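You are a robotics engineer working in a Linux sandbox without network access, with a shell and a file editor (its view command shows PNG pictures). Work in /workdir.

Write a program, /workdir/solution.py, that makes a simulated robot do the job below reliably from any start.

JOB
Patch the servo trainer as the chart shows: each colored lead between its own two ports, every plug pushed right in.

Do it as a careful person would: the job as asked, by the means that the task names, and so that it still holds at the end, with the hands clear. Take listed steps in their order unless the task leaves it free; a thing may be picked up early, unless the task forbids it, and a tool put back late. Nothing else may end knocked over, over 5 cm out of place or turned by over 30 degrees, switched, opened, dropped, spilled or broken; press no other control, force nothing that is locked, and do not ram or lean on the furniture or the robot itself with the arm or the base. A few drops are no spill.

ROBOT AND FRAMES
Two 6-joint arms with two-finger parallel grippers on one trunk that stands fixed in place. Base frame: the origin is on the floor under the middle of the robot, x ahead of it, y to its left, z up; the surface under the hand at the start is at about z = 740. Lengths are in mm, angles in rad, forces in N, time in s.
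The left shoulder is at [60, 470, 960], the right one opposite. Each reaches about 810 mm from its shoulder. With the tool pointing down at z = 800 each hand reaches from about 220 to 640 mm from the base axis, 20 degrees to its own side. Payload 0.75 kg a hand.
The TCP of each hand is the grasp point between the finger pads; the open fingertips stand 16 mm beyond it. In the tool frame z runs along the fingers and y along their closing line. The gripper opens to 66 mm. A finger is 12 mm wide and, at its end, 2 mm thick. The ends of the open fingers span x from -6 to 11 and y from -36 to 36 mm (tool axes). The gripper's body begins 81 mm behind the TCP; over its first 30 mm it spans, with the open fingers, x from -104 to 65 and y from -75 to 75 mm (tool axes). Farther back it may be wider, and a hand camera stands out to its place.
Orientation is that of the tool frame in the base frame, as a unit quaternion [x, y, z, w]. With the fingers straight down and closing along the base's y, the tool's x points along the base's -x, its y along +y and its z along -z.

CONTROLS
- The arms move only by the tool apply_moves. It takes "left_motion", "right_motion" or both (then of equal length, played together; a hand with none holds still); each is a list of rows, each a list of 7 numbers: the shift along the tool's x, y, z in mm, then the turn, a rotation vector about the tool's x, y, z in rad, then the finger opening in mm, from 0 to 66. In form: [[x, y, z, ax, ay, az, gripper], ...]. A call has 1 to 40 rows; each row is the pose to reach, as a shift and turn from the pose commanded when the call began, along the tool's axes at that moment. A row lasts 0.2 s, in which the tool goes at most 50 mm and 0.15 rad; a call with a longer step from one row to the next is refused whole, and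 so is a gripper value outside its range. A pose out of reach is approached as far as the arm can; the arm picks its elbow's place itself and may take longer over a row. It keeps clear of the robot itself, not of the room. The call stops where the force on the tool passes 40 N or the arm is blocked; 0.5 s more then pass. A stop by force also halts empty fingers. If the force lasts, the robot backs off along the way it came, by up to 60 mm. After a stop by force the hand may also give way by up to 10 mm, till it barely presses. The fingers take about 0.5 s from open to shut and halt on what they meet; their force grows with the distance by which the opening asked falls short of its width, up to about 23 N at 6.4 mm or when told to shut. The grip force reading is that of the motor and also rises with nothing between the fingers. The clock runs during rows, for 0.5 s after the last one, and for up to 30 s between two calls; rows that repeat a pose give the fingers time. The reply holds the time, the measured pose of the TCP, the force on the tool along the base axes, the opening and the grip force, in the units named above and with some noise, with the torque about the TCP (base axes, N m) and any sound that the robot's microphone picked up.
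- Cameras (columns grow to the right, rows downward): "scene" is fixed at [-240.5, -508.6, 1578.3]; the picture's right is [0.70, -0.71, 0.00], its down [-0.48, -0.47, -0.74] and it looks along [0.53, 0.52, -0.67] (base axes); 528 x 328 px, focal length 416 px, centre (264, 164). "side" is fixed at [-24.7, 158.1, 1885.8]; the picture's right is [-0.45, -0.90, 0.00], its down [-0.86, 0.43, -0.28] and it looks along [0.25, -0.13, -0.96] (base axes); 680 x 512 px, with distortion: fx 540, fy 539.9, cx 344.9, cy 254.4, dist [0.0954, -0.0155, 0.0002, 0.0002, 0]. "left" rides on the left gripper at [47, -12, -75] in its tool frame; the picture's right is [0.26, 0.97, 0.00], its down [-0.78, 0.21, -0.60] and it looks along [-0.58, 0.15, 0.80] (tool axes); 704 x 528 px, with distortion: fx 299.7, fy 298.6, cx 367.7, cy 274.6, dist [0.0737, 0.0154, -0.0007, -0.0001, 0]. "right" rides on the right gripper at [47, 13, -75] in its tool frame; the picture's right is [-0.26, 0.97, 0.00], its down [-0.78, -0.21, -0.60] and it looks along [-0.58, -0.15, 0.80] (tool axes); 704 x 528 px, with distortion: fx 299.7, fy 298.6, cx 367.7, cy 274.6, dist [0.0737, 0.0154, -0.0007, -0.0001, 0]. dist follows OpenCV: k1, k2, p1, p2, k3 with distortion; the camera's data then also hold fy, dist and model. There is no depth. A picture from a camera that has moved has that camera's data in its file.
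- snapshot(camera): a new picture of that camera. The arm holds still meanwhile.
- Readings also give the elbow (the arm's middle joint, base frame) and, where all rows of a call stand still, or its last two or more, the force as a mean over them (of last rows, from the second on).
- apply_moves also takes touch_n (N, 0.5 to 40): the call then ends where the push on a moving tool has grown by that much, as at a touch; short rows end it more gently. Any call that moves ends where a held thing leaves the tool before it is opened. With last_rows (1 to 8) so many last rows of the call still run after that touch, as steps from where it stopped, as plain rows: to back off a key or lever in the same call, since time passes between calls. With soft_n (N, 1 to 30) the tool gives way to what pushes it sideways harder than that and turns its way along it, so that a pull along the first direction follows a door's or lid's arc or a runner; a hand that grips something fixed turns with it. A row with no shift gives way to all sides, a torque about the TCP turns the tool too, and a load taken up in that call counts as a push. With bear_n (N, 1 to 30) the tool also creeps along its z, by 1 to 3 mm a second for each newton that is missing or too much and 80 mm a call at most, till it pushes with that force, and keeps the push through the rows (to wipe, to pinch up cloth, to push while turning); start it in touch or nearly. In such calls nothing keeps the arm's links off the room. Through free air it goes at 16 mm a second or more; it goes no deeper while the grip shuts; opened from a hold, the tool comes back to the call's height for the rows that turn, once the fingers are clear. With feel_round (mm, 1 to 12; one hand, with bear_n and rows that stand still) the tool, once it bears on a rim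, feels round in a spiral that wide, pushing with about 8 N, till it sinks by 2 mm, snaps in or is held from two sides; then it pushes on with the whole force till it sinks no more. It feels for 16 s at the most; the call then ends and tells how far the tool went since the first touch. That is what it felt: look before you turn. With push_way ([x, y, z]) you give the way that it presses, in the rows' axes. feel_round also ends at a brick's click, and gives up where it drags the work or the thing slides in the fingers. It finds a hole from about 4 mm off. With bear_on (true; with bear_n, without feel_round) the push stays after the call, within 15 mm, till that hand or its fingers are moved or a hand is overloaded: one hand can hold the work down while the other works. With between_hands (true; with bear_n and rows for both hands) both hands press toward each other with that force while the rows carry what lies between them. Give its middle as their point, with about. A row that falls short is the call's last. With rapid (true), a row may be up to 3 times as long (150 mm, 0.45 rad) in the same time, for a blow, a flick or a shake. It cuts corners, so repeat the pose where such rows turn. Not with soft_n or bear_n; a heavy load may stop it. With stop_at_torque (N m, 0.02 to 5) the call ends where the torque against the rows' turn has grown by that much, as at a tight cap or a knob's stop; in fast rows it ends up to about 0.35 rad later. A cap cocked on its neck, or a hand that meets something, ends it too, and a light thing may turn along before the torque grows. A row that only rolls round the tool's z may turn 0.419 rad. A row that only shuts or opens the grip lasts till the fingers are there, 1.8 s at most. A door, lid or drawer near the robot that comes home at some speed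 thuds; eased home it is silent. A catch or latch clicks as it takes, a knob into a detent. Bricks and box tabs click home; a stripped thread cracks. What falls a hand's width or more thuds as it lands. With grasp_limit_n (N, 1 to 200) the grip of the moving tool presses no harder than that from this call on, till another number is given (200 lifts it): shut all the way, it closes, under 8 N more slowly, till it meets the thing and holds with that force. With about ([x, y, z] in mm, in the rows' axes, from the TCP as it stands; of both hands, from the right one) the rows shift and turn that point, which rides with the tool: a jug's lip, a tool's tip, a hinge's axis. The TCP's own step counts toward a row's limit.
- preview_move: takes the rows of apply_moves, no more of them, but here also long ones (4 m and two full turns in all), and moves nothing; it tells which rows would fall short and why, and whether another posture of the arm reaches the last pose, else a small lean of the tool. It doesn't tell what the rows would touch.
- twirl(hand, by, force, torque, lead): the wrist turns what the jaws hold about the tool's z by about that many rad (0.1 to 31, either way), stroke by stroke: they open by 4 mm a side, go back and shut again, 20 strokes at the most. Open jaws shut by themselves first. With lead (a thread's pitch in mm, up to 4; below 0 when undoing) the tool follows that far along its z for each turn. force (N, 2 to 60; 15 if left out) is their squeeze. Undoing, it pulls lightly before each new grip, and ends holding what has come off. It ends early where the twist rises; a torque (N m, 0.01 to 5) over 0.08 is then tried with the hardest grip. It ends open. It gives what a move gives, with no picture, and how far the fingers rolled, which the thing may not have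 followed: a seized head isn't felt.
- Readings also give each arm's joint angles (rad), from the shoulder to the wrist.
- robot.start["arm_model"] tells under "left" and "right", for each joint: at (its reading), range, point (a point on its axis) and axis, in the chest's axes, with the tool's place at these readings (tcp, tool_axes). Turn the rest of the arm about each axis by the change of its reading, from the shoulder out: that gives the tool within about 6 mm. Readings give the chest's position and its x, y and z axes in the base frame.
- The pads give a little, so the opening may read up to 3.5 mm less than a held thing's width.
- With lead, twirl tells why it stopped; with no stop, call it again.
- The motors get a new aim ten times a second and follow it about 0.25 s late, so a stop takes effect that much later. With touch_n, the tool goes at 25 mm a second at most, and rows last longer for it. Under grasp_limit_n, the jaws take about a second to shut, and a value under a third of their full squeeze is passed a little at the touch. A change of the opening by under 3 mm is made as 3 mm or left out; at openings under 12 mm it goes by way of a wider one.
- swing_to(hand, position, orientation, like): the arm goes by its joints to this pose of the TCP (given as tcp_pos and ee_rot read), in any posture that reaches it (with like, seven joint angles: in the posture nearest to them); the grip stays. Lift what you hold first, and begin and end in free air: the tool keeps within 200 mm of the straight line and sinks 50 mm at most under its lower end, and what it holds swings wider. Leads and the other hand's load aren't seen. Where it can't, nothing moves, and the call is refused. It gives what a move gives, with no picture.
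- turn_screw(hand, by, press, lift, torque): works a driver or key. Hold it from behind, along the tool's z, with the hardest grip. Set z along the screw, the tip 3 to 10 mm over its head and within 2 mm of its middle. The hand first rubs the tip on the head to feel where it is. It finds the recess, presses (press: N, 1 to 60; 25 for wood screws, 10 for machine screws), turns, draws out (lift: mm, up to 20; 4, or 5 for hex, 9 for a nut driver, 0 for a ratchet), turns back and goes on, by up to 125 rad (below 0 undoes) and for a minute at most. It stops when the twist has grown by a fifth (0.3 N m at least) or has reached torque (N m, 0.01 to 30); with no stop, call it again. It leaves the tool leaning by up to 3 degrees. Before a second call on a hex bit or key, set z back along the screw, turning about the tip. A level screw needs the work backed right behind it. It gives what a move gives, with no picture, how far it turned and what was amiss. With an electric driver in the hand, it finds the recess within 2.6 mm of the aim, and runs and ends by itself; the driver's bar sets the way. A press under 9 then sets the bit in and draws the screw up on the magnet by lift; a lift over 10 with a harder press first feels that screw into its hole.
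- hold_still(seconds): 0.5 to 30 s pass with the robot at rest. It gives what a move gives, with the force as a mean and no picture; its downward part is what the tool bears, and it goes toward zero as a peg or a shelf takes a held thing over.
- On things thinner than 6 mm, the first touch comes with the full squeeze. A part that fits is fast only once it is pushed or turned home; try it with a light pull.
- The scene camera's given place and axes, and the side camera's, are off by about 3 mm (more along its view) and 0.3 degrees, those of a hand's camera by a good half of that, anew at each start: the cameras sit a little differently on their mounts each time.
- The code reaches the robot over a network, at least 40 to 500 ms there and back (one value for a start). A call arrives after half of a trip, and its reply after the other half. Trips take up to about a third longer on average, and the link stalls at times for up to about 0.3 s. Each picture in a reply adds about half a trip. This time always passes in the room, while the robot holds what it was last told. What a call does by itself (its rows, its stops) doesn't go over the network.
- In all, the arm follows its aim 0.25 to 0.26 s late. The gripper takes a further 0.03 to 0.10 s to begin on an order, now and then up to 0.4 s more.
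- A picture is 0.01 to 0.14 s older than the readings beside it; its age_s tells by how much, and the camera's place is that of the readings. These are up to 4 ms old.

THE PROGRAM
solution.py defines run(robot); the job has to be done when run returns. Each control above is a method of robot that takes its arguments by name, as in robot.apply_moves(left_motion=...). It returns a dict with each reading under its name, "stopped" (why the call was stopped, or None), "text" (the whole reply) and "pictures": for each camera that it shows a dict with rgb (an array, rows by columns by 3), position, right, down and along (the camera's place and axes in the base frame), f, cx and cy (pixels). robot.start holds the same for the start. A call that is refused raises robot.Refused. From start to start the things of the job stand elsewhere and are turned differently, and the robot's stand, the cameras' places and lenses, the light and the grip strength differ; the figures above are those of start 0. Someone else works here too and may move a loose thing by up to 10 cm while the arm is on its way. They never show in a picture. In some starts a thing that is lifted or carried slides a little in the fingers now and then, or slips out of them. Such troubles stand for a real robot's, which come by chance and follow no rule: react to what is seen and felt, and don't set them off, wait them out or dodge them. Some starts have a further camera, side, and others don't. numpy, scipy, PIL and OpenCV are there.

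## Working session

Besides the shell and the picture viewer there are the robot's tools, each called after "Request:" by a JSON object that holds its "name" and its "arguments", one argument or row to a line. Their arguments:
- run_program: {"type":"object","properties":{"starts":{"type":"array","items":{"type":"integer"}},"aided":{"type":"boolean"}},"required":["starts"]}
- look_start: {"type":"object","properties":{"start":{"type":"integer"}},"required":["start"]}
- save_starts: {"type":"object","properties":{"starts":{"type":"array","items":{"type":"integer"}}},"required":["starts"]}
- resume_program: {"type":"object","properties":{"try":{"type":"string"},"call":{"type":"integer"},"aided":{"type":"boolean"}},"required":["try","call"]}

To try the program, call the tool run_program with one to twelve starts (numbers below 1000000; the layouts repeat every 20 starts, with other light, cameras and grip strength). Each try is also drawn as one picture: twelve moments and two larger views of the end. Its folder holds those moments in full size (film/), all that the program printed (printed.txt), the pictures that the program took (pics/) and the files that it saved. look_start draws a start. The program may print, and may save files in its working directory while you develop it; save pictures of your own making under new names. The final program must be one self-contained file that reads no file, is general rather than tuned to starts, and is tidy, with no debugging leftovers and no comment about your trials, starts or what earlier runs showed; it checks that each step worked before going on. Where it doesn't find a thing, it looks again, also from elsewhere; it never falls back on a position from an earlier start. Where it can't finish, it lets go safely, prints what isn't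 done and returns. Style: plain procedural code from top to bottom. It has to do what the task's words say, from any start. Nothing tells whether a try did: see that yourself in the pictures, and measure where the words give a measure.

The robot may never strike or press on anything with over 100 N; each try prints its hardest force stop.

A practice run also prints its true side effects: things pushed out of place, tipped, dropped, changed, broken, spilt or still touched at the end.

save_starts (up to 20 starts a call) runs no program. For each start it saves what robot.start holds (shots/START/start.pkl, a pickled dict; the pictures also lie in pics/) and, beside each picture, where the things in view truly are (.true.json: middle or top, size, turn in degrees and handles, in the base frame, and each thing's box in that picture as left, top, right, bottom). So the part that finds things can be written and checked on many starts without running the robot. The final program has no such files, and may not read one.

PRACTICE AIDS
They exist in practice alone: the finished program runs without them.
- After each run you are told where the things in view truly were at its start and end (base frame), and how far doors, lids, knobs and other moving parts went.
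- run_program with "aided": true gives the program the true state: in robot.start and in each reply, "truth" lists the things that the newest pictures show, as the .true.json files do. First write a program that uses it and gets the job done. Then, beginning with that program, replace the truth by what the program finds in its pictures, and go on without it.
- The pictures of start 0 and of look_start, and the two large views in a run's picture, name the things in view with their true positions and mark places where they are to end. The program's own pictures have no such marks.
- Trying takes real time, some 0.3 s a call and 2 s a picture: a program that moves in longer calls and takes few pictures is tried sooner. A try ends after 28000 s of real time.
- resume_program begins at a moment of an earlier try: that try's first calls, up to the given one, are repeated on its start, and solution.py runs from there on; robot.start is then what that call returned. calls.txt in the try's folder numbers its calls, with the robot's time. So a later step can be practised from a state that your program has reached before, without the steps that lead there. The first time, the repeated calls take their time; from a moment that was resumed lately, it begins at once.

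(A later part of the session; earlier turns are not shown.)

```bash
cd /workdir; ls; ls src; wc -l src/*.py; cat mk.sh
```

```text
__pycache__
c0.txt
c4.pkl
c7.txt
cal0.pkl
cal1.py
cal12.pkl
cal2.py
cal7.pkl
ed.py
fit0.py
fit1.pkl
fit1.py
kin.py
layouts.pkl
lib0.py
mk.sh
off.py
old
pics
runs
sh.py
shots
solution.py
src
start0
t1.py
t10.py
t11.py
t12.py
t13.py
t14.py
t15.py
t16.py
t17.py
t18.py
t19.py
t2.py
t20.py
t21.py
t22.py
t23.py
t24.py
t25.py
t26.py
t27.py
t3.py
t30.py
t31.py
t32.py
t33.py
t34.py
t35.py
t36.py
t37.py
t38.py
t39.py
t4.py
t40.py
t41.py
t42.py
t5.py
t6.py
t7.py
t8.py
t9.py
trainers.pkl
v
x.py
zs.py
a_base.py
b_arm.py
c_trainer.py
d_hand.py
dev.py
e_plug.py
f_route.py
g_start.py
h_chart.py
i_plan.py
j_act.py
k_main.py
  147 src/a_base.py
  222 src/b_arm.py
  159 src/c_trainer.py
   59 src/d_hand.py
   56 src/dev.py
  235 src/e_plug.py
  138 src/f_route.py
   61 src/g_start.py
   56 src/h_chart.py
  236 src/i_plan.py
  266 src/j_act.py
   80 src/k_main.py
 1715 total
#!/bin/bash
cd /workdir; cat src/[a-k]_*.py src/dev.py $1 > solution.py; python3 -m py_compile solution.py && wc -l solution.py
```

```bash
cd /workdir; cat src/a_base.py src/b_arm.py
```

```text
"""Patch the servo trainer as its chart shows.

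Lengths are in mm, angles in rad unless a name says degrees. A pose is a 4 x 4 matrix.
The trainer's frame has its origin on the table under the middle of the row of ports,
x into the ports and z up. A plug's frame has its origin in the middle of its body and
x along its pin.
"""
import itertools

import cv2
import numpy as np
from scipy import ndimage
from scipy.optimize import least_squares
from scipy.spatial.transform import Rotation

HANDS = ("left", "right")
OTHER = {"left": "right", "right": "left"}
SIDE = {"left": 1.0, "right": -1.0}
JOINTS = [0, 1, 3, 4, 5, 6]
TABLE_Z = 740.0

PORT_Y = 297.5 - np.cumsum([0, 70, 45, 45, 70, 45, 45, 70, 45, 70, 45, 45])
MODULES = ((0, 0), (1, 3), (4, 6), (7, 8), (9, 11))
PORT_Z = 47.0
RING_R = 8.6
PANEL_HALF = 31.05
PANEL_Z = (4.2, 80.7)
LABEL_X = (4.95, 54.5)
BOX_SIZE = (100.0, 331.0, 85.2)

S = {}


# ---------------------------------------------------------------- geometry

def pose(rot=None, pos=None):
    out = np.eye(4)
    if rot is not None:
        out[:3, :3] = rot
    if pos is not None:
        out[:3, 3] = pos
    return out


def shift(x=0.0, y=0.0, z=0.0):
    return pose(pos=[x, y, z])


def turn(axis, degrees):
    return pose(Rotation.from_euler(axis, degrees, degrees=True).as_matrix())


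def twist(v):
    return pose(Rotation.from_rotvec(v[3:6]).as_matrix(), v[:3])


def untwist(t):
    return np.r_[t[:3, 3], Rotation.from_matrix(t[:3, :3]).as_rotvec()]


def inv(t):
    return pose(t[:3, :3].T, -t[:3, :3].T @ t[:3, 3])


def carry(t, points):
    return np.asarray(points, float) @ t[:3, :3].T + t[:3, 3]


def blend(a, b, u):
    rot = Rotation.from_matrix(a[:3, :3].T @ b[:3, :3]).as_rotvec()
    return pose(a[:3, :3] @ Rotation.from_rotvec(u * rot).as_matrix(), a[:3, 3] + u * (b[:3, 3] - a[:3, 3]))


def apart(a, b):
    return np.linalg.norm(a[:3, 3] - b[:3, 3])


def heading(t):
    return np.degrees(np.arctan2(t[1, 0], t[0, 0]))


def wrap(degrees):
    return (degrees + 180.0) % 360.0 - 180.0


def tool_at(pos, yaw=0.0, tilt=0.0, roll=0.0):
    """The tool over pos, facing yaw, its fingers tilted forward from straight down."""
    return pose(pos=pos) @ turn("z", yaw) @ turn("x", roll) @ turn("y", 180.0 - tilt)


# ---------------------------------------------------------------- cameras

def make_view(picture):
    axes = np.array([picture["right"], picture["down"], picture["along"]], float).T
    rgb = np.asarray(picture["rgb"]).astype(np.float32)
    return {"rgb": rgb, "gray": cv2.GaussianBlur(rgb.mean(2), (0, 0), 0.7),
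            "pose": pose(Rotation.from_matrix(axes).as_matrix(), picture["position"]),
            "f": np.array([picture["f"], picture.get("fy", picture["f"])], float),
            "c": np.array([picture["cx"], picture["cy"]], float),
            "dist": np.array(picture.get("dist", np.zeros(5)), float)}


def pixels(view, cam_points):
    """Pixels of points given in the camera's frame; far outside for those not in front."""
    depth = np.maximum(cam_points[..., 2], 1e-3)
    x = np.clip(cam_points[..., 0] / depth, -2.0, 2.0)
    y = np.clip(cam_points[..., 1] / depth, -2.0, 2.0)
    k1, k2, p1, p2, k3 = view["dist"]
    r = x * x + y * y
    gain = np.maximum(1 + r * (k1 + r * (k2 + r * k3)), 0.7)
    u = x * gain + 2 * p1 * x * y + p2 * (r + 2 * x * x)
    v = y * gain + 2 * p2 * x * y + p1 * (r + 2 * y * y)
    return np.stack([u, v], -1) * view["f"] + view["c"]


def project(view, points):
    return pixels(view, carry(inv(view["pose"]), points))


def cam_rays(view, uv):
    matrix = np.array([[view["f"][0], 0, view["c"][0]], [0, view["f"][1], view["c"][1]], [0, 0, 1]])
    flat = cv2.undistortPoints(np.asarray(uv, float).reshape(-1, 1, 2), matrix, view["dist"]).reshape(-1, 2)
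    return np.c_[flat, np.ones(len(flat))]


def sample(image, uv, outside=np.nan):
    uv = np.asarray(uv, np.float32)
    flat = uv.reshape(-1, 2)
    count = len(flat)
    flat = np.pad(flat, ((0, 1024 - count % 1024), (0, 0))).reshape(-1, 1024, 2)
    got = cv2.remap(image, flat, None, cv2.INTER_LINEAR, borderValue=(outside,) * 4)
    return got.reshape((-1,) + image.shape[2:])[:count].reshape(uv.shape[:-1] + image.shape[2:])


def edge_search(image, uv, normals, span):
    """The steepest rise of image along each normal: offset, steepness, level and validity."""
    steps = np.arange(-span - 0.5, span + 0.6, 0.5)
    profile = sample(image, uv[:, None] + steps[None, :, None] * normals[:, None])
    ok = np.isfinite(profile).all(1)
    profile = np.nan_to_num(profile)
    slope = profile[:, 2:] - profile[:, :-2]
    rows = np.arange(len(uv))
    best = np.clip(slope.argmax(1), 1, slope.shape[1] - 2)
    before, peak, after = slope[rows, best - 1], slope[rows, best], slope[rows, best + 1]
    offset = steps[1:-1][best] + 0.25 * (before - after) / np.minimum(before - 2 * peak + after, -1e-6)
    return offset, peak, profile[rows, best + 1], ok & (peak >= before) & (peak >= after)


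# ---------------------------------------------------------------- the arms

STIFFNESS = np.array([150e3, 200e3, 260e3, 65e3, 190e3, 30e3])


def about_z(angle):
    c, s = np.cos(angle), np.sin(angle)
    return np.array([[c, -s, 0], [s, c, 0], [0, 0, 1]])


def about_y(angle):
    c, s = np.cos(angle), np.sin(angle)
    return np.array([[c, 0, s], [0, 1, 0], [-s, 0, c]])


def set_up_arm(hand, start):
    model = start["arm_model"][hand]
    points = np.array(model["point"], float)[JOINTS]
    at = np.array(model["at"], float)[JOINTS]
    way = np.sign(model["axis"][0][2])
    read = read_pose(hand, start)
    S[hand] = {"shoulder": points[1] + start["chest position"],
               "signs": np.array([way, 1, 1, way, 1, way]),
               "upper": (about_z(way * at[0]) @ about_y(at[1])).T @ (points[2] - points[1]) * [1, 0, 1],
               "fore": np.linalg.norm(points[4] - points[2]),
               "hand": np.linalg.norm(model["tcp"] - points[4]),
               "range": np.array(model["range"], float)[JOINTS],
               "mount": inv(read) @ make_view(start["pictures"][hand])["pose"],
               "errors": np.zeros(12), "aim": read, "way": np.zeros(6), "grip": 66.0}
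    S[hand]["nominal mount"] = S[hand]["mount"]


def read_pose(hand, reply):
    return pose(Rotation.from_quat(reply[hand + "_ee_rot"]).as_matrix(), reply[hand + "_tcp_pos"])


def arm_chain(hand, q):
    """The tool's pose by the motors' readings q, with each joint's axis and a point on it."""
    arm = S[hand]
    a = q * arm["signs"]
    upper = about_z(a[0]) @ about_y(a[1])
    fore = upper @ about_y(a[2]) @ about_z(a[3])
    rot = fore @ about_y(a[4]) @ about_z(a[5])
    elbow = arm["shoulder"] + upper @ arm["upper"]
    wrist = elbow + fore[:, 2] * arm["fore"]
    axes = np.array([[0, 0, 1], upper[:, 1], upper[:, 1], fore[:, 2], fore[:, 1], rot[:, 2]]) * arm["signs"][:, None]
    points = np.array([arm["shoulder"], arm["shoulder"], elbow, wrist, wrist, wrist])
    return pose(rot, wrist + rot[:, 2] * arm["hand"]), axes, points


def motor_pose(hand, q):
    return arm_chain(hand, q)[0]


def motor_joints(hand, tool):
    """The elbow-up posture that gives this pose by the motors' readings, or None."""
    arm = S[hand]
    reach = tool[:3, 3] - tool[:3, 2] * arm["hand"] - arm["shoulder"]
    upper, span = np.linalg.norm(arm["upper"]), np.linalg.norm(reach)
    bend = (span ** 2 - upper ** 2 - arm["fore"] ** 2) / (2 * upper * arm["fore"])
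    if abs(bend) > 1:
        return None
    bend, kink = np.arccos(bend), np.arctan2(arm["upper"][0], arm["upper"][2])
    base = np.arctan2(reach[1], reach[0])
    lean = np.arccos(reach[2] / span) - np.arctan2(arm["fore"] * np.sin(bend), upper + arm["fore"] * np.cos(bend))
    rest = (about_z(base) @ about_y(lean + bend)).T @ tool[:3, :3]
    return arm["signs"] * [base, lean - kink, bend + kink, np.arctan2(rest[1, 2], rest[0, 2]),
                           np.arccos(np.clip(rest[2, 2], -1, 1)), np.arctan2(rest[2, 1], -rest[2, 0])]


def true_pose(hand, q, errors=None):
    errors = S[hand]["errors"] if errors is None else errors
    return motor_pose(hand, q + errors[:6]) @ twist(errors[6:])


def joints_for(hand, tool):
    errors = S[hand]["errors"]
    q = motor_joints(hand, tool @ inv(twist(errors[6:])))
    return None if q is None else q - errors[:6]


def hand_pose(hand):
    return true_pose(hand, S[hand]["q"])


def posture(hand, tool):
    """The joints for this true pose if they keep off their limits and singular postures, else None."""
    q = joints_for(hand, tool)
    low, high = S[hand]["range"].T
    if q is None or (q < low + 0.08).any() or (q > high - 0.08).any() or q[2] < 0.75 or abs(q[3]) > 2.0 or q[4] < 0.3:
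        return None
    return q


def strain(q):
    """How awkward a posture is: stretched, with a straight wrist, or rolled to the limit."""
    return 6 * max(1.25 - q[2], 0) + 8 * max(0.55 - q[4], 0) + 4 * max(abs(q[5]) - 2.7, 0)


def jacobian(hand, q):
    tool, axes, points = arm_chain(hand, q)
    return np.cross(axes, tool[:3, 3] - points).T


def take_readings(reply):
    for hand in HANDS:
        arm = S[hand]
        coarse = np.array(reply[hand + "_joint angles"], float)[JOINTS]
        fine = motor_joints(hand, read_pose(hand, reply))
        arm["q"] = fine if fine is not None and np.abs(fine - coarse).max() < 0.01 else coarse
        arm["force"] = np.array(reply[hand + "_ft_force"], float)
        arm["opening"] = reply[hand + "_opening"]
    S["heard"] = str(reply.get("heard", ""))
    return reply


def drag(hand, q, way):
    """How far each motor's aim has to lead its joint to move it this way against friction and weight."""
    tool, _, points = arm_chain(hand, q)
    shoulder_arm, elbow_arm = np.linalg.norm((0.7 * points[3] + 0.3 * tool[:3, 3] - points[1:3])[:, :2], axis=1)
    low = -np.array([0.001, 0.018 + 5.4e-5 * shoulder_arm, 0.002 + 4e-5 * elbow_arm, 0.004, 0.004, 0.003])
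    high = np.array([0.001, -0.003, 0.003, 0.004, 0.004, 0.003])
    return (high + low) / 2 + way * (high - low) / 2


def swing(hand, q):
    """Go by the joints; this also makes the motors' aim known."""
    arm = S[hand]
    aim = motor_pose(hand, q + drag(hand, q, 0))
    like = np.zeros(7)
    like[JOINTS] = q
    try:
        reply = S["robot"].swing_to(hand=hand, position=aim[:3, 3].tolist(), like=like.tolist(),
                                    orientation=Rotation.from_matrix(aim[:3, :3]).as_quat().tolist())
    except S["robot"].Refused as refusal:
        say("swing refused", refusal)  #D
        return False
    take_readings(reply)
    arm["way"], arm["aim"] = np.zeros(6), motor_pose(hand, arm["q"]) if reply["stopped"] else aim
    S["aim known"] = None if reply["stopped"] else hand
    return not reply["stopped"]


def play(hand, aims, grip):
    """Send the motors' aims, a pose for each row; False if the arm was stopped or fell short."""
    arm = S[hand]
    for first in range(0, len(aims), 40):
        back, part = inv(arm["aim"]), aims[first:first + 40]
        rows = [untwist(back @ aim).tolist() + [float(grip)] for aim in part]
        try:
            reply = take_readings(S["robot"].apply_moves(**{hand + "_motion": rows}))
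        except S["robot"].Refused as refusal:
            say("rows refused", refusal)  #D
            return False
        arm["aim"], arm["grip"] = part[-1], grip
        if reply["stopped"] or "short" in reply["text"]:
            arm["aim"], S["aim known"] = motor_pose(hand, arm["q"]), None
            return False
    return True


def follow(hand, postures, grip=None, rest=1, push=(0, 0, 0)):
    """Lead the joints through these postures, each motor's aim ahead by its drag and by the push wanted."""
    arm = S[hand]
    if any(q is None for q in postures):
        say("follow: out of reach")  #D
        return False
    if S["aim known"] != hand:
        swing(hand, arm["q"])
    aims, before = [], arm["q"]
    for q in postures:
        moving = np.abs(q - before) > 7e-4
        arm["way"], before = np.where(moving, np.sign(q - before), arm["way"]), np.where(moving, q, before)
        aim = motor_pose(hand, q + drag(hand, q, arm["way"]) + jacobian(hand, q).T @ push / STIFFNESS)
        aims += line(aims[-1] if aims else arm["aim"], aim, 48, 0.14)
    return play(hand, aims + aims[-1:] * rest, arm["grip"] if grip is None else grip)


def line(start, goal, step, angle=0.1):
    change = untwist(inv(start) @ goal)
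    count = int(max(np.linalg.norm(change[:3]) / step, np.linalg.norm(change[3:]) / angle)) + 1
    return [blend(start, goal, (k + 1) / count) for k in range(count)]


def go(hand, goal, step=10, **options):
    """Move the tool straight to a true pose nearby."""
    return follow(hand, [joints_for(hand, tool) for tool in line(hand_pose(hand), goal, step)], **options)


def steer(hand, goals, step=8):
    """Move through true poses, each time making up for the miss at the one before; the lead it took, or None."""
    lead = np.zeros(3)
    for goal in goals:
        if not go(hand, pose(pos=lead) @ goal, step):
            return None
        lead = np.clip(lead + 0.7 * (goal[:3, 3] - hand_pose(hand)[:3, 3]), -2.5, 2.5)
    return lead


def set_grip(hand, opening):
    if S["aim known"] != hand:
        swing(hand, S[hand]["q"])
    play(hand, [S[hand]["aim"]] * 4, opening)
    return S[hand]["opening"]


def look(hand):
    """A picture of the hand's camera, placed where that camera truly is."""
    arm = S[hand]
    view = make_view(S["robot"].snapshot(camera=hand)["pictures"][hand])
    q = motor_joints(hand, view["pose"] @ inv(arm["nominal mount"]))
    if q is not None and np.abs(q - arm["q"]).max() < 0.1:
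        arm["q"] = q
    view.update(hand=hand, q=arm["q"], opening=arm["opening"])
    return place_view(view)


def place_view(view):
    view["pose"] = true_pose(view["hand"], view["q"]) @ S[view["hand"]]["mount"]
    view["clear"] = clear_of_fingers(view)
    return view
```

```bash
cd /workdir; cat src/j_act.py src/k_main.py
```

```text
# ---------------------------------------------------------------- taking and laying down

LIFT = 65.0


def hover(job):
    """Go over the job's plug and look at it closely; the job takes the grasp that suits what is seen."""
    color = job["plug"]["color"]
    for _ in range(3):
        hand, before = job["hand"], job["plug"]["pose"]
        if not travel(hand, posture(hand, shift(0, 0, HOVER) @ job["tool"]), OPEN):
            return False
        view = look(hand)
        note_table(view)
        seen = [plug for plug in lying(color) if plug["view"] is view and apart(plug["pose"], before) < 70]
        if not seen:
            say("not seen from hover")  #D
            S["lying"] = [plug for plug in S["lying"] if plug["color"] != color or apart(plug["pose"], before) > 1]
            return False
        plug = min(seen, key=lambda plug: apart(plug["pose"], before))
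        best = best_grasp(color, plug["pose"], job["port"])
        same = best and best_grasp(color, plug["pose"], job["port"], best["cost"] + 3, [job["grasp"]], [hand])
        say("hover", where(plug["pose"]), brief(plug), best and (best["grasp"]["name"], round(best["cost"], 1)), bool(same))  #D
        if best is None:
            return False
        job.update(same or best, plug=plug)
        if same and apart(plug["pose"], before) < 20 and plug["pose"][:3, 0] @ before[:3, 0] > 0.9:
            return True
    return False


def holding(hand):
    return abs(S[hand]["opening"] - S[hand]["width"]) < 2


def pick_up(job):
    """Close the fingers on the job's plug and lift it."""
    hand, tool = job["hand"], job["tool"]
    S[hand]["width"] = 2 * (BODY_R if job["grasp"]["station"] < BODY_HALF else PIN_R) - 1
    steer(hand, [shift(0, 0, height) @ tool for height in (20, 8, 3, 0)])
    miss = apart(hand_pose(hand), tool)
    if miss < 4:
        set_grip(hand, 0)
    say("grip", (inv(levelled(job["plug"]["pose"])) @ hand_pose(hand) @ inv(job["grasp"]["tool"]))[:3, 3], S[hand]["opening"], S[hand]["force"])  #D
    S[hand]["held"] = pinched(inv(hand_pose(hand)) @ levelled(job["plug"]["pose"]))
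    if holding(hand):
        forget(job["plug"])
        go(hand, shift(0, 0, HOVER) @ tool, 8, rest=0)
        go(hand, shift(0, 0, LIFT) @ tool, 10, rest=0)
    return holding(hand)


def let_go(hand):
    """Open the fingers where they are and draw the hand up."""
    follow(hand, [S[hand]["q"]])
    set_grip(hand, OPEN)
    go(hand, shift(0, 0, 30) @ hand_pose(hand), 8, rest=0)
    rise(hand)


def carry_to(hand, tool):
    q = posture(hand, tool)
    if q is not None:
        follow(hand, best_route(hand, S[hand]["q"], q, OPEN, 22, S[hand]["held"])[0])
    return q is not None and holding(hand) and apart(hand_pose(hand), tool) < 10


def lay_down(job):
    """Lay the held plug on a free spot, or else back where it came from; returns the place."""
    hand, held = job["hand"], S[job["hand"]]["held"]
    tool = best_spot(hand, held, job)
    for tool in ([] if tool is None else [tool]) + [job["tool"]]:
        say("lay down at", where(tool @ held))  #D
        if holding(hand) and carry_to(hand, shift(0, 0, HOVER) @ tool):
            steer(hand, [shift(0, 0, height) @ tool for height in (10, 0)])
            break
    place = local(hand_pose(hand))[:2, 3]
    let_go(hand)
    return place


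# ---------------------------------------------------------------- plugging in

HOME, PUSH_Z = 30.0, -3.5
AIMS = ((0, 1), (0, 4), (0, -2), (2.5, 2), (-2.5, 2), (0, 6.5))


def check_grip(view, color):
    """Measure anew how the plug sits in the fingers; False if it cannot be made out."""
    hand = view["hand"]
    tool, held = true_pose(hand, view["q"]), S[hand]["held"]

    def worth(fit):
        return fit["hits"] + fit["ends"] + fit["pin"] + fit["tip"]

    best = fit_plug(view, color, tool @ held, (2.0, 0.5, 1.0, 0.1, 0.04, 0.015), (8, 5, 4, 3, 2), 0.5)
    if best["rear"] < 5 or worth(best) < 45:
        starts = [tool @ held @ shift(x, 0, 0) @ turn("y", pitch) for x in range(-15, 16, 5) for pitch in range(-30, 31, 10)]
        fits = [fit_plug(view, color, start, (4.0, 0.5, 1.5, 0.1, 0.1, 0.015), (8, 4, 3, 2), 0.5) for start in starts]
        other = max(fits, key=lambda fit: worth(fit) - apart(fit["pose"] @ shift(PIN_TIP), best["pose"] @ shift(PIN_TIP)) / 3)
        say("   other", brief(other), worth(other), worth(best))  #D
        best = other if worth(other) > worth(best) + 8 else best
    change = untwist(inv(held) @ inv(tool) @ best["pose"])  #D
    say("grip check", brief(best), worth(best), change[:3], np.degrees(change[3:]), "tip", carry(inv(held) @ inv(tool) @ best["pose"], [PIN_TIP, 0, 0]) - [PIN_TIP, 0, 0])  #D
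    if worth(best) < 22:
        return False
    S[hand]["held"] = inv(tool) @ best["pose"]
    return True


def ring_in(view, port):
    """A port's pose, shifted along the face till its ring matches the picture."""
    angles, shifted = np.arange(40) * np.pi / 20, np.zeros(3)
    outs = np.c_[0 * angles, np.cos(angles), np.sin(angles)]
    for span in (6, 4, 2, 2):
        uv, left, up = project(view, carry(port_pose(port), RING_R * outs + shifted + 0.1 * np.diag([0, 1, 1])[:, None]))
        inward = uv.mean(0) - uv
        inward /= np.linalg.norm(inward, axis=1)[:, None]
        offset, peak, level, ok = edge_search(view["gray"], uv, inward, span)
        ok &= (sample(view["clear"], uv, 0.0) > 0.99) & (peak > np.maximum(0.08 * level, 2.5))
        slope = 10 * np.c_[((left - uv) * inward).sum(1), ((up - uv) * inward).sum(1), 0.1 * np.ones(len(uv))]
        fit = least_squares(lambda x: np.r_[(slope @ x - offset)[ok], (x[:2] + shifted[1:]) * 0.3, x[2] * 3],
                            np.zeros(3), loss="cauchy", f_scale=span / 4)
        shifted[1:] += fit.x[:2]
    hits = (np.abs(fit.fun[:-3]) < 0.7).sum()
    say("ring", hits, shifted, round(fit.x[2], 1))  #D
    return port_pose(port) @ pose(pos=shifted * (hits >= 12))


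def tip_in(hand, socket):
    return carry(inv(socket) @ hand_pose(hand) @ S[hand]["held"], [PIN_TIP, 0, 0])


def feed(hand, socket, roll, aim):
    """Feed the pin in by small steps, so that it bears only lightly if it misses the hole."""
    held, stalls = S[hand]["held"], 0
    lead = steer(hand, [tool_for(socket, held, roll, depth, *aim) for depth in (-9, -6, -3.5)])
    trace = []  #D
    for _ in range(0 if lead is None else 18):
        before = tip_in(hand, socket)
        trace.append(before.round(1).tolist())  #D
        if before[0] > 17 or stalls == 2 or not holding(hand):
            break
        if 5 < before[0] < 9:
            aim = before[1:]
        goal = pose(pos=lead) @ tool_for(socket, held, roll, before[0] + 3.5, *aim)
        if not go(hand, goal, push=socket[:3, 0] * (5 if before[0] > 7 else 2 * stalls)):
            break
        stalls = stalls + 1 if tip_in(hand, socket)[0] < before[0] + 0.7 else 0
    say("feed", trace[:1], [t[0] for t in trace], trace[-1:], S[hand]["force"])  #D
    return tip_in(hand, socket)[0] > 11 and holding(hand)


def plug_in(job):
    """Carry the held plug to its port and put its pin in far enough to stay."""
    hand, color, port = job["hand"], job["plug"]["color"], job["port"]
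    socket, way = port_pose(port), way_in(hand, S[hand]["held"], port)
    for depth in sorted({job["lane"] + PIN_TIP, GATE_DEPTH}):
        if not (way and carry_to(hand, tool_for(socket, S[hand]["held"], way[1], depth, 0, GATE_RISE))):
            return False
    check_grip(look(hand), color)
    for attempt, aim in enumerate(AIMS):
        way = way_in(hand, S[hand]["held"], port)
        if way is None:
            return False
        stations = ((-14, 1),) if attempt else ((-32, 6), (-14, 1))
        steer(hand, [tool_for(socket, S[hand]["held"], way[1], depth, 0, above) for depth, above in stations], 10)
        if not holding(hand):
            return False
        view = look(hand)
        check_grip(view, color)
        socket = socket_in(view, port)
        if feed(hand, socket, way[1], aim):
            follow(hand, [S[hand]["q"]])
            check_grip(look(hand), color)
            tip = tip_in(hand, socket)
            say("tip", tip)  #D
            if tip[0] > 10 and np.hypot(*tip[1:]) < 7:
                return True
        go(hand, pose(pos=socket[:3, 0] * -(tip_in(hand, socket)[0] + 18)) @ hand_pose(hand), 6)
    return False


def pusher(socket, x, tilt, roll):
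    """The tool's pose with its fingertips' front corners just under a port's axis, at x."""
    return socket @ shift(x, 0, 0) @ turn("x", roll) @ tool_at([0, 0, PUSH_Z], 0, tilt) @ shift(3, 0, -16)


def seated_depth(view, socket, color):
    """How deep the plug of this color sits in a port, or None if the picture shows none there."""
    fits = [fit_plug(view, color, socket @ shift(depth - PIN_TIP), (4.0, 0.5, 0.3, 0.15, 0.02, 0.02), (5, 3, 2, 2), 0.0)
            for depth in (30, 26, 22, 18, 14, 10)]
    best = max(fits, key=lambda fit: fit["hits"] + fit["ends"])
    depth = (inv(socket) @ best["pose"])[0, 3] + PIN_TIP
    say("seated", color, round(depth, 1), brief(best))  #D
    return depth if best["hits"] >= 12 and best["ends"] >= 3 and depth < HOME + 2.5 else None


def push(hand, socket, tilt, roll, depth):
    """Close the fingers loosely behind a plug's body and push ever harder till it snaps home or goes no farther."""
    rear, end = depth - PIN_TIP - BODY_HALF, HOME - PIN_TIP - BODY_HALF + 3
    snapped, force = False, 0

    def corner():
        return carry(inv(socket) @ hand_pose(hand), [-3, 0, 16]) - [0, 0, PUSH_Z]

    lead = steer(hand, [shift(0, 0, height) @ pusher(socket, rear - 5, tilt, roll) for height in (30, 10, 3, 0)], 12)
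    if lead is not None and np.hypot(*corner()[1:]) < 3:
        set_grip(hand, 8)
        trace = []  #D
        for _ in range(32):
            before = corner()[0]
            moved = go(hand, pose(pos=lead * [0, 1, 1]) @ pusher(socket, min(before + 2.5, end), tilt, roll),
                       push=socket[:3, 0] * force)
            snapped, gain = "snap" in S["heard"], corner()[0] - before
            trace.append(f"{force}:{corner()[0] + 64:.1f}/{-S[hand]['force'] @ socket[:3, 0]:.0f}/{corner()[2]:.0f}")  #D
            if snapped or not moved or np.hypot(*corner()[1:]) > 5 or corner()[0] > end + 1:
                break
            if gain < 0.5 and (np.linalg.norm(S[hand]["force"]) > 37 or force > 44 or before > end - 2.5 and force > 26):
                break
            force += (5 if force < 20 else 3) * (gain < 1)
        say("push", snapped, " ".join(trace), corner()[1:])  #D
        go(hand, pose(pos=socket[:3, 0] * -2) @ hand_pose(hand))
    set_grip(hand, OPEN)
    go(hand, shift(-4, 0, 30) @ hand_pose(hand), 8, rest=0)
    return snapped


def is_home(port, depth):
    return depth is not None and depth > HOME - (2.0 if port in S["snapped"] else 0.7)


def press_home(port):
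    """Look at the plug in a port and push it till it is right in; returns the last picture if nothing moved after it."""
    socket, color, options, view, unseen = port_pose(port), S["plugged"][port], [], None, 0
    for hand, tilt, roll in itertools.product(HANDS, (25, 32), (0, 10, -10, 20, -20)):
        over = posture(hand, shift(0, 0, 95) @ pusher(socket, -20, tilt, roll))
        low = [posture(hand, pusher(socket, x, tilt, roll)) for x in (-55, -31)]
        if over is not None and all(q is not None for q in low):
            cost = strain(low[1]) + abs(roll) / 10 + (tilt - 25) / 10 + 0.3 * np.abs(over - S[hand]["q"]).max()
            options.append([cost, hand, tilt, roll, over])
    for attempt in range(6 if options else 0):
        option = min(options, key=lambda option: option[0])
        _, hand, tilt, roll, over = option
        option[0] += 0.7 * attempt
        if not travel(hand, over, OPEN):
            continue
        view = look(hand)
        socket = socket_in(view, port)
        depth = seated_depth(view, socket, color)
        if depth is None:
            option[0] += 2
            unseen += 1
            if unseen == 3:
                del S["plugged"][port]
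                S["snapped"].discard(port)
                break
        elif is_home(port, depth):
            S["home"].add(port)
            break
        elif push(hand, socket, tilt, roll, depth):
            S["snapped"].add(port)
            return None
    return view


# ---------------------------------------------------------------- the job

def do_job(job):
    """Take one plug to its port, or to a better place, and look at what that changed."""
    color, port = job["plug"]["color"], job["port"]
    place = local(job["plug"]["pose"])[:2, 3]
    say("JOB", color, where(job["plug"]["pose"]), "->", port, job["hand"], job["grasp"]["name"], round(job["cost"], 1), job["direct"], job["aside"], job["lane"])  #D
    if not hover(job):
        S["setbacks"].append(color)
        S["tried"].append((color, job["grasp"]["name"]))
        return place
    hand = job["hand"]
    if not pick_up(job):
        say("pick failed")  #D
        S["setbacks"].append(color)
        S["tried"].append((color, job["grasp"]["name"]))
        let_go(hand)
    elif job["direct"] and not job["aside"] and plug_in(job):
        S["plugged"][port] = color
        let_go(hand)
        press_home(port)
        place = job.get("end", (-130, PORT_Y[port]))
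    else:
        S["tried"].append((color, job["grasp"]["name"]))
        place = lay_down(job)
    S["lying"] = [plug for plug in S["lying"] if plug["color"] != color]
    S["cords"][color][:] = 0
    return place


def check_all():
    """Look along the ports and push in whatever is not right in."""
    view = None
    for port in sorted(set(S["plugged"]) - S["home"]):
        if view and is_home(port, seated_depth(view, socket_in(view, port), S["plugged"][port])):
            S["home"].add(port)
        else:
            view = press_home(port)


def patch():
    checks = 0
    for _ in range(50):
        job = next_job()
        if job:
            S["home"] = set()
            place = do_job(job)
            if len(S["plugged"]) < len(PORT_Y):
                note_table(look_at((place[0], place[1], 0), 330))
                search_table(place)
        elif len(S["home"]) == len(PORT_Y) or checks == 3:
            return
        else:
            checks += 1
            check_all()
            S["sought"] = set()
            search_table((-130, 0), everywhere=len(S["plugged"]) < len(PORT_Y))


def run(robot):
    S.update({"robot": robot, "aim known": None, "plugged": {}, "snapped": set(), "home": set(), "lying": [],
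              "sought": set(), "tried": [], "setbacks": [],
              "cords": {color: np.zeros(MAP_X.shape, np.float32) for color in COLORS}})
    S["robot"] = wrap_robot(robot)  #D
    if not get_bearings(robot):
        print("Not done: the trainer was not found, so nothing is patched.")
        return
    S["wiring"] = read_chart()
    if S["wiring"]:
        search_table((-230, 400), everywhere=True)
        patch()
    for hand in HANDS:
        park(hand)
    if not S["wiring"]:
        print("Not done: the chart could not be read, so nothing is patched.")
        return
    undone = [f"{color} in port {port + 1}" for color in COLORS for port in S["wiring"][color] if port not in S["home"]]
    print("Not done: " + ", ".join(undone) + "." if undone else "All twelve plugs are right in.")
```

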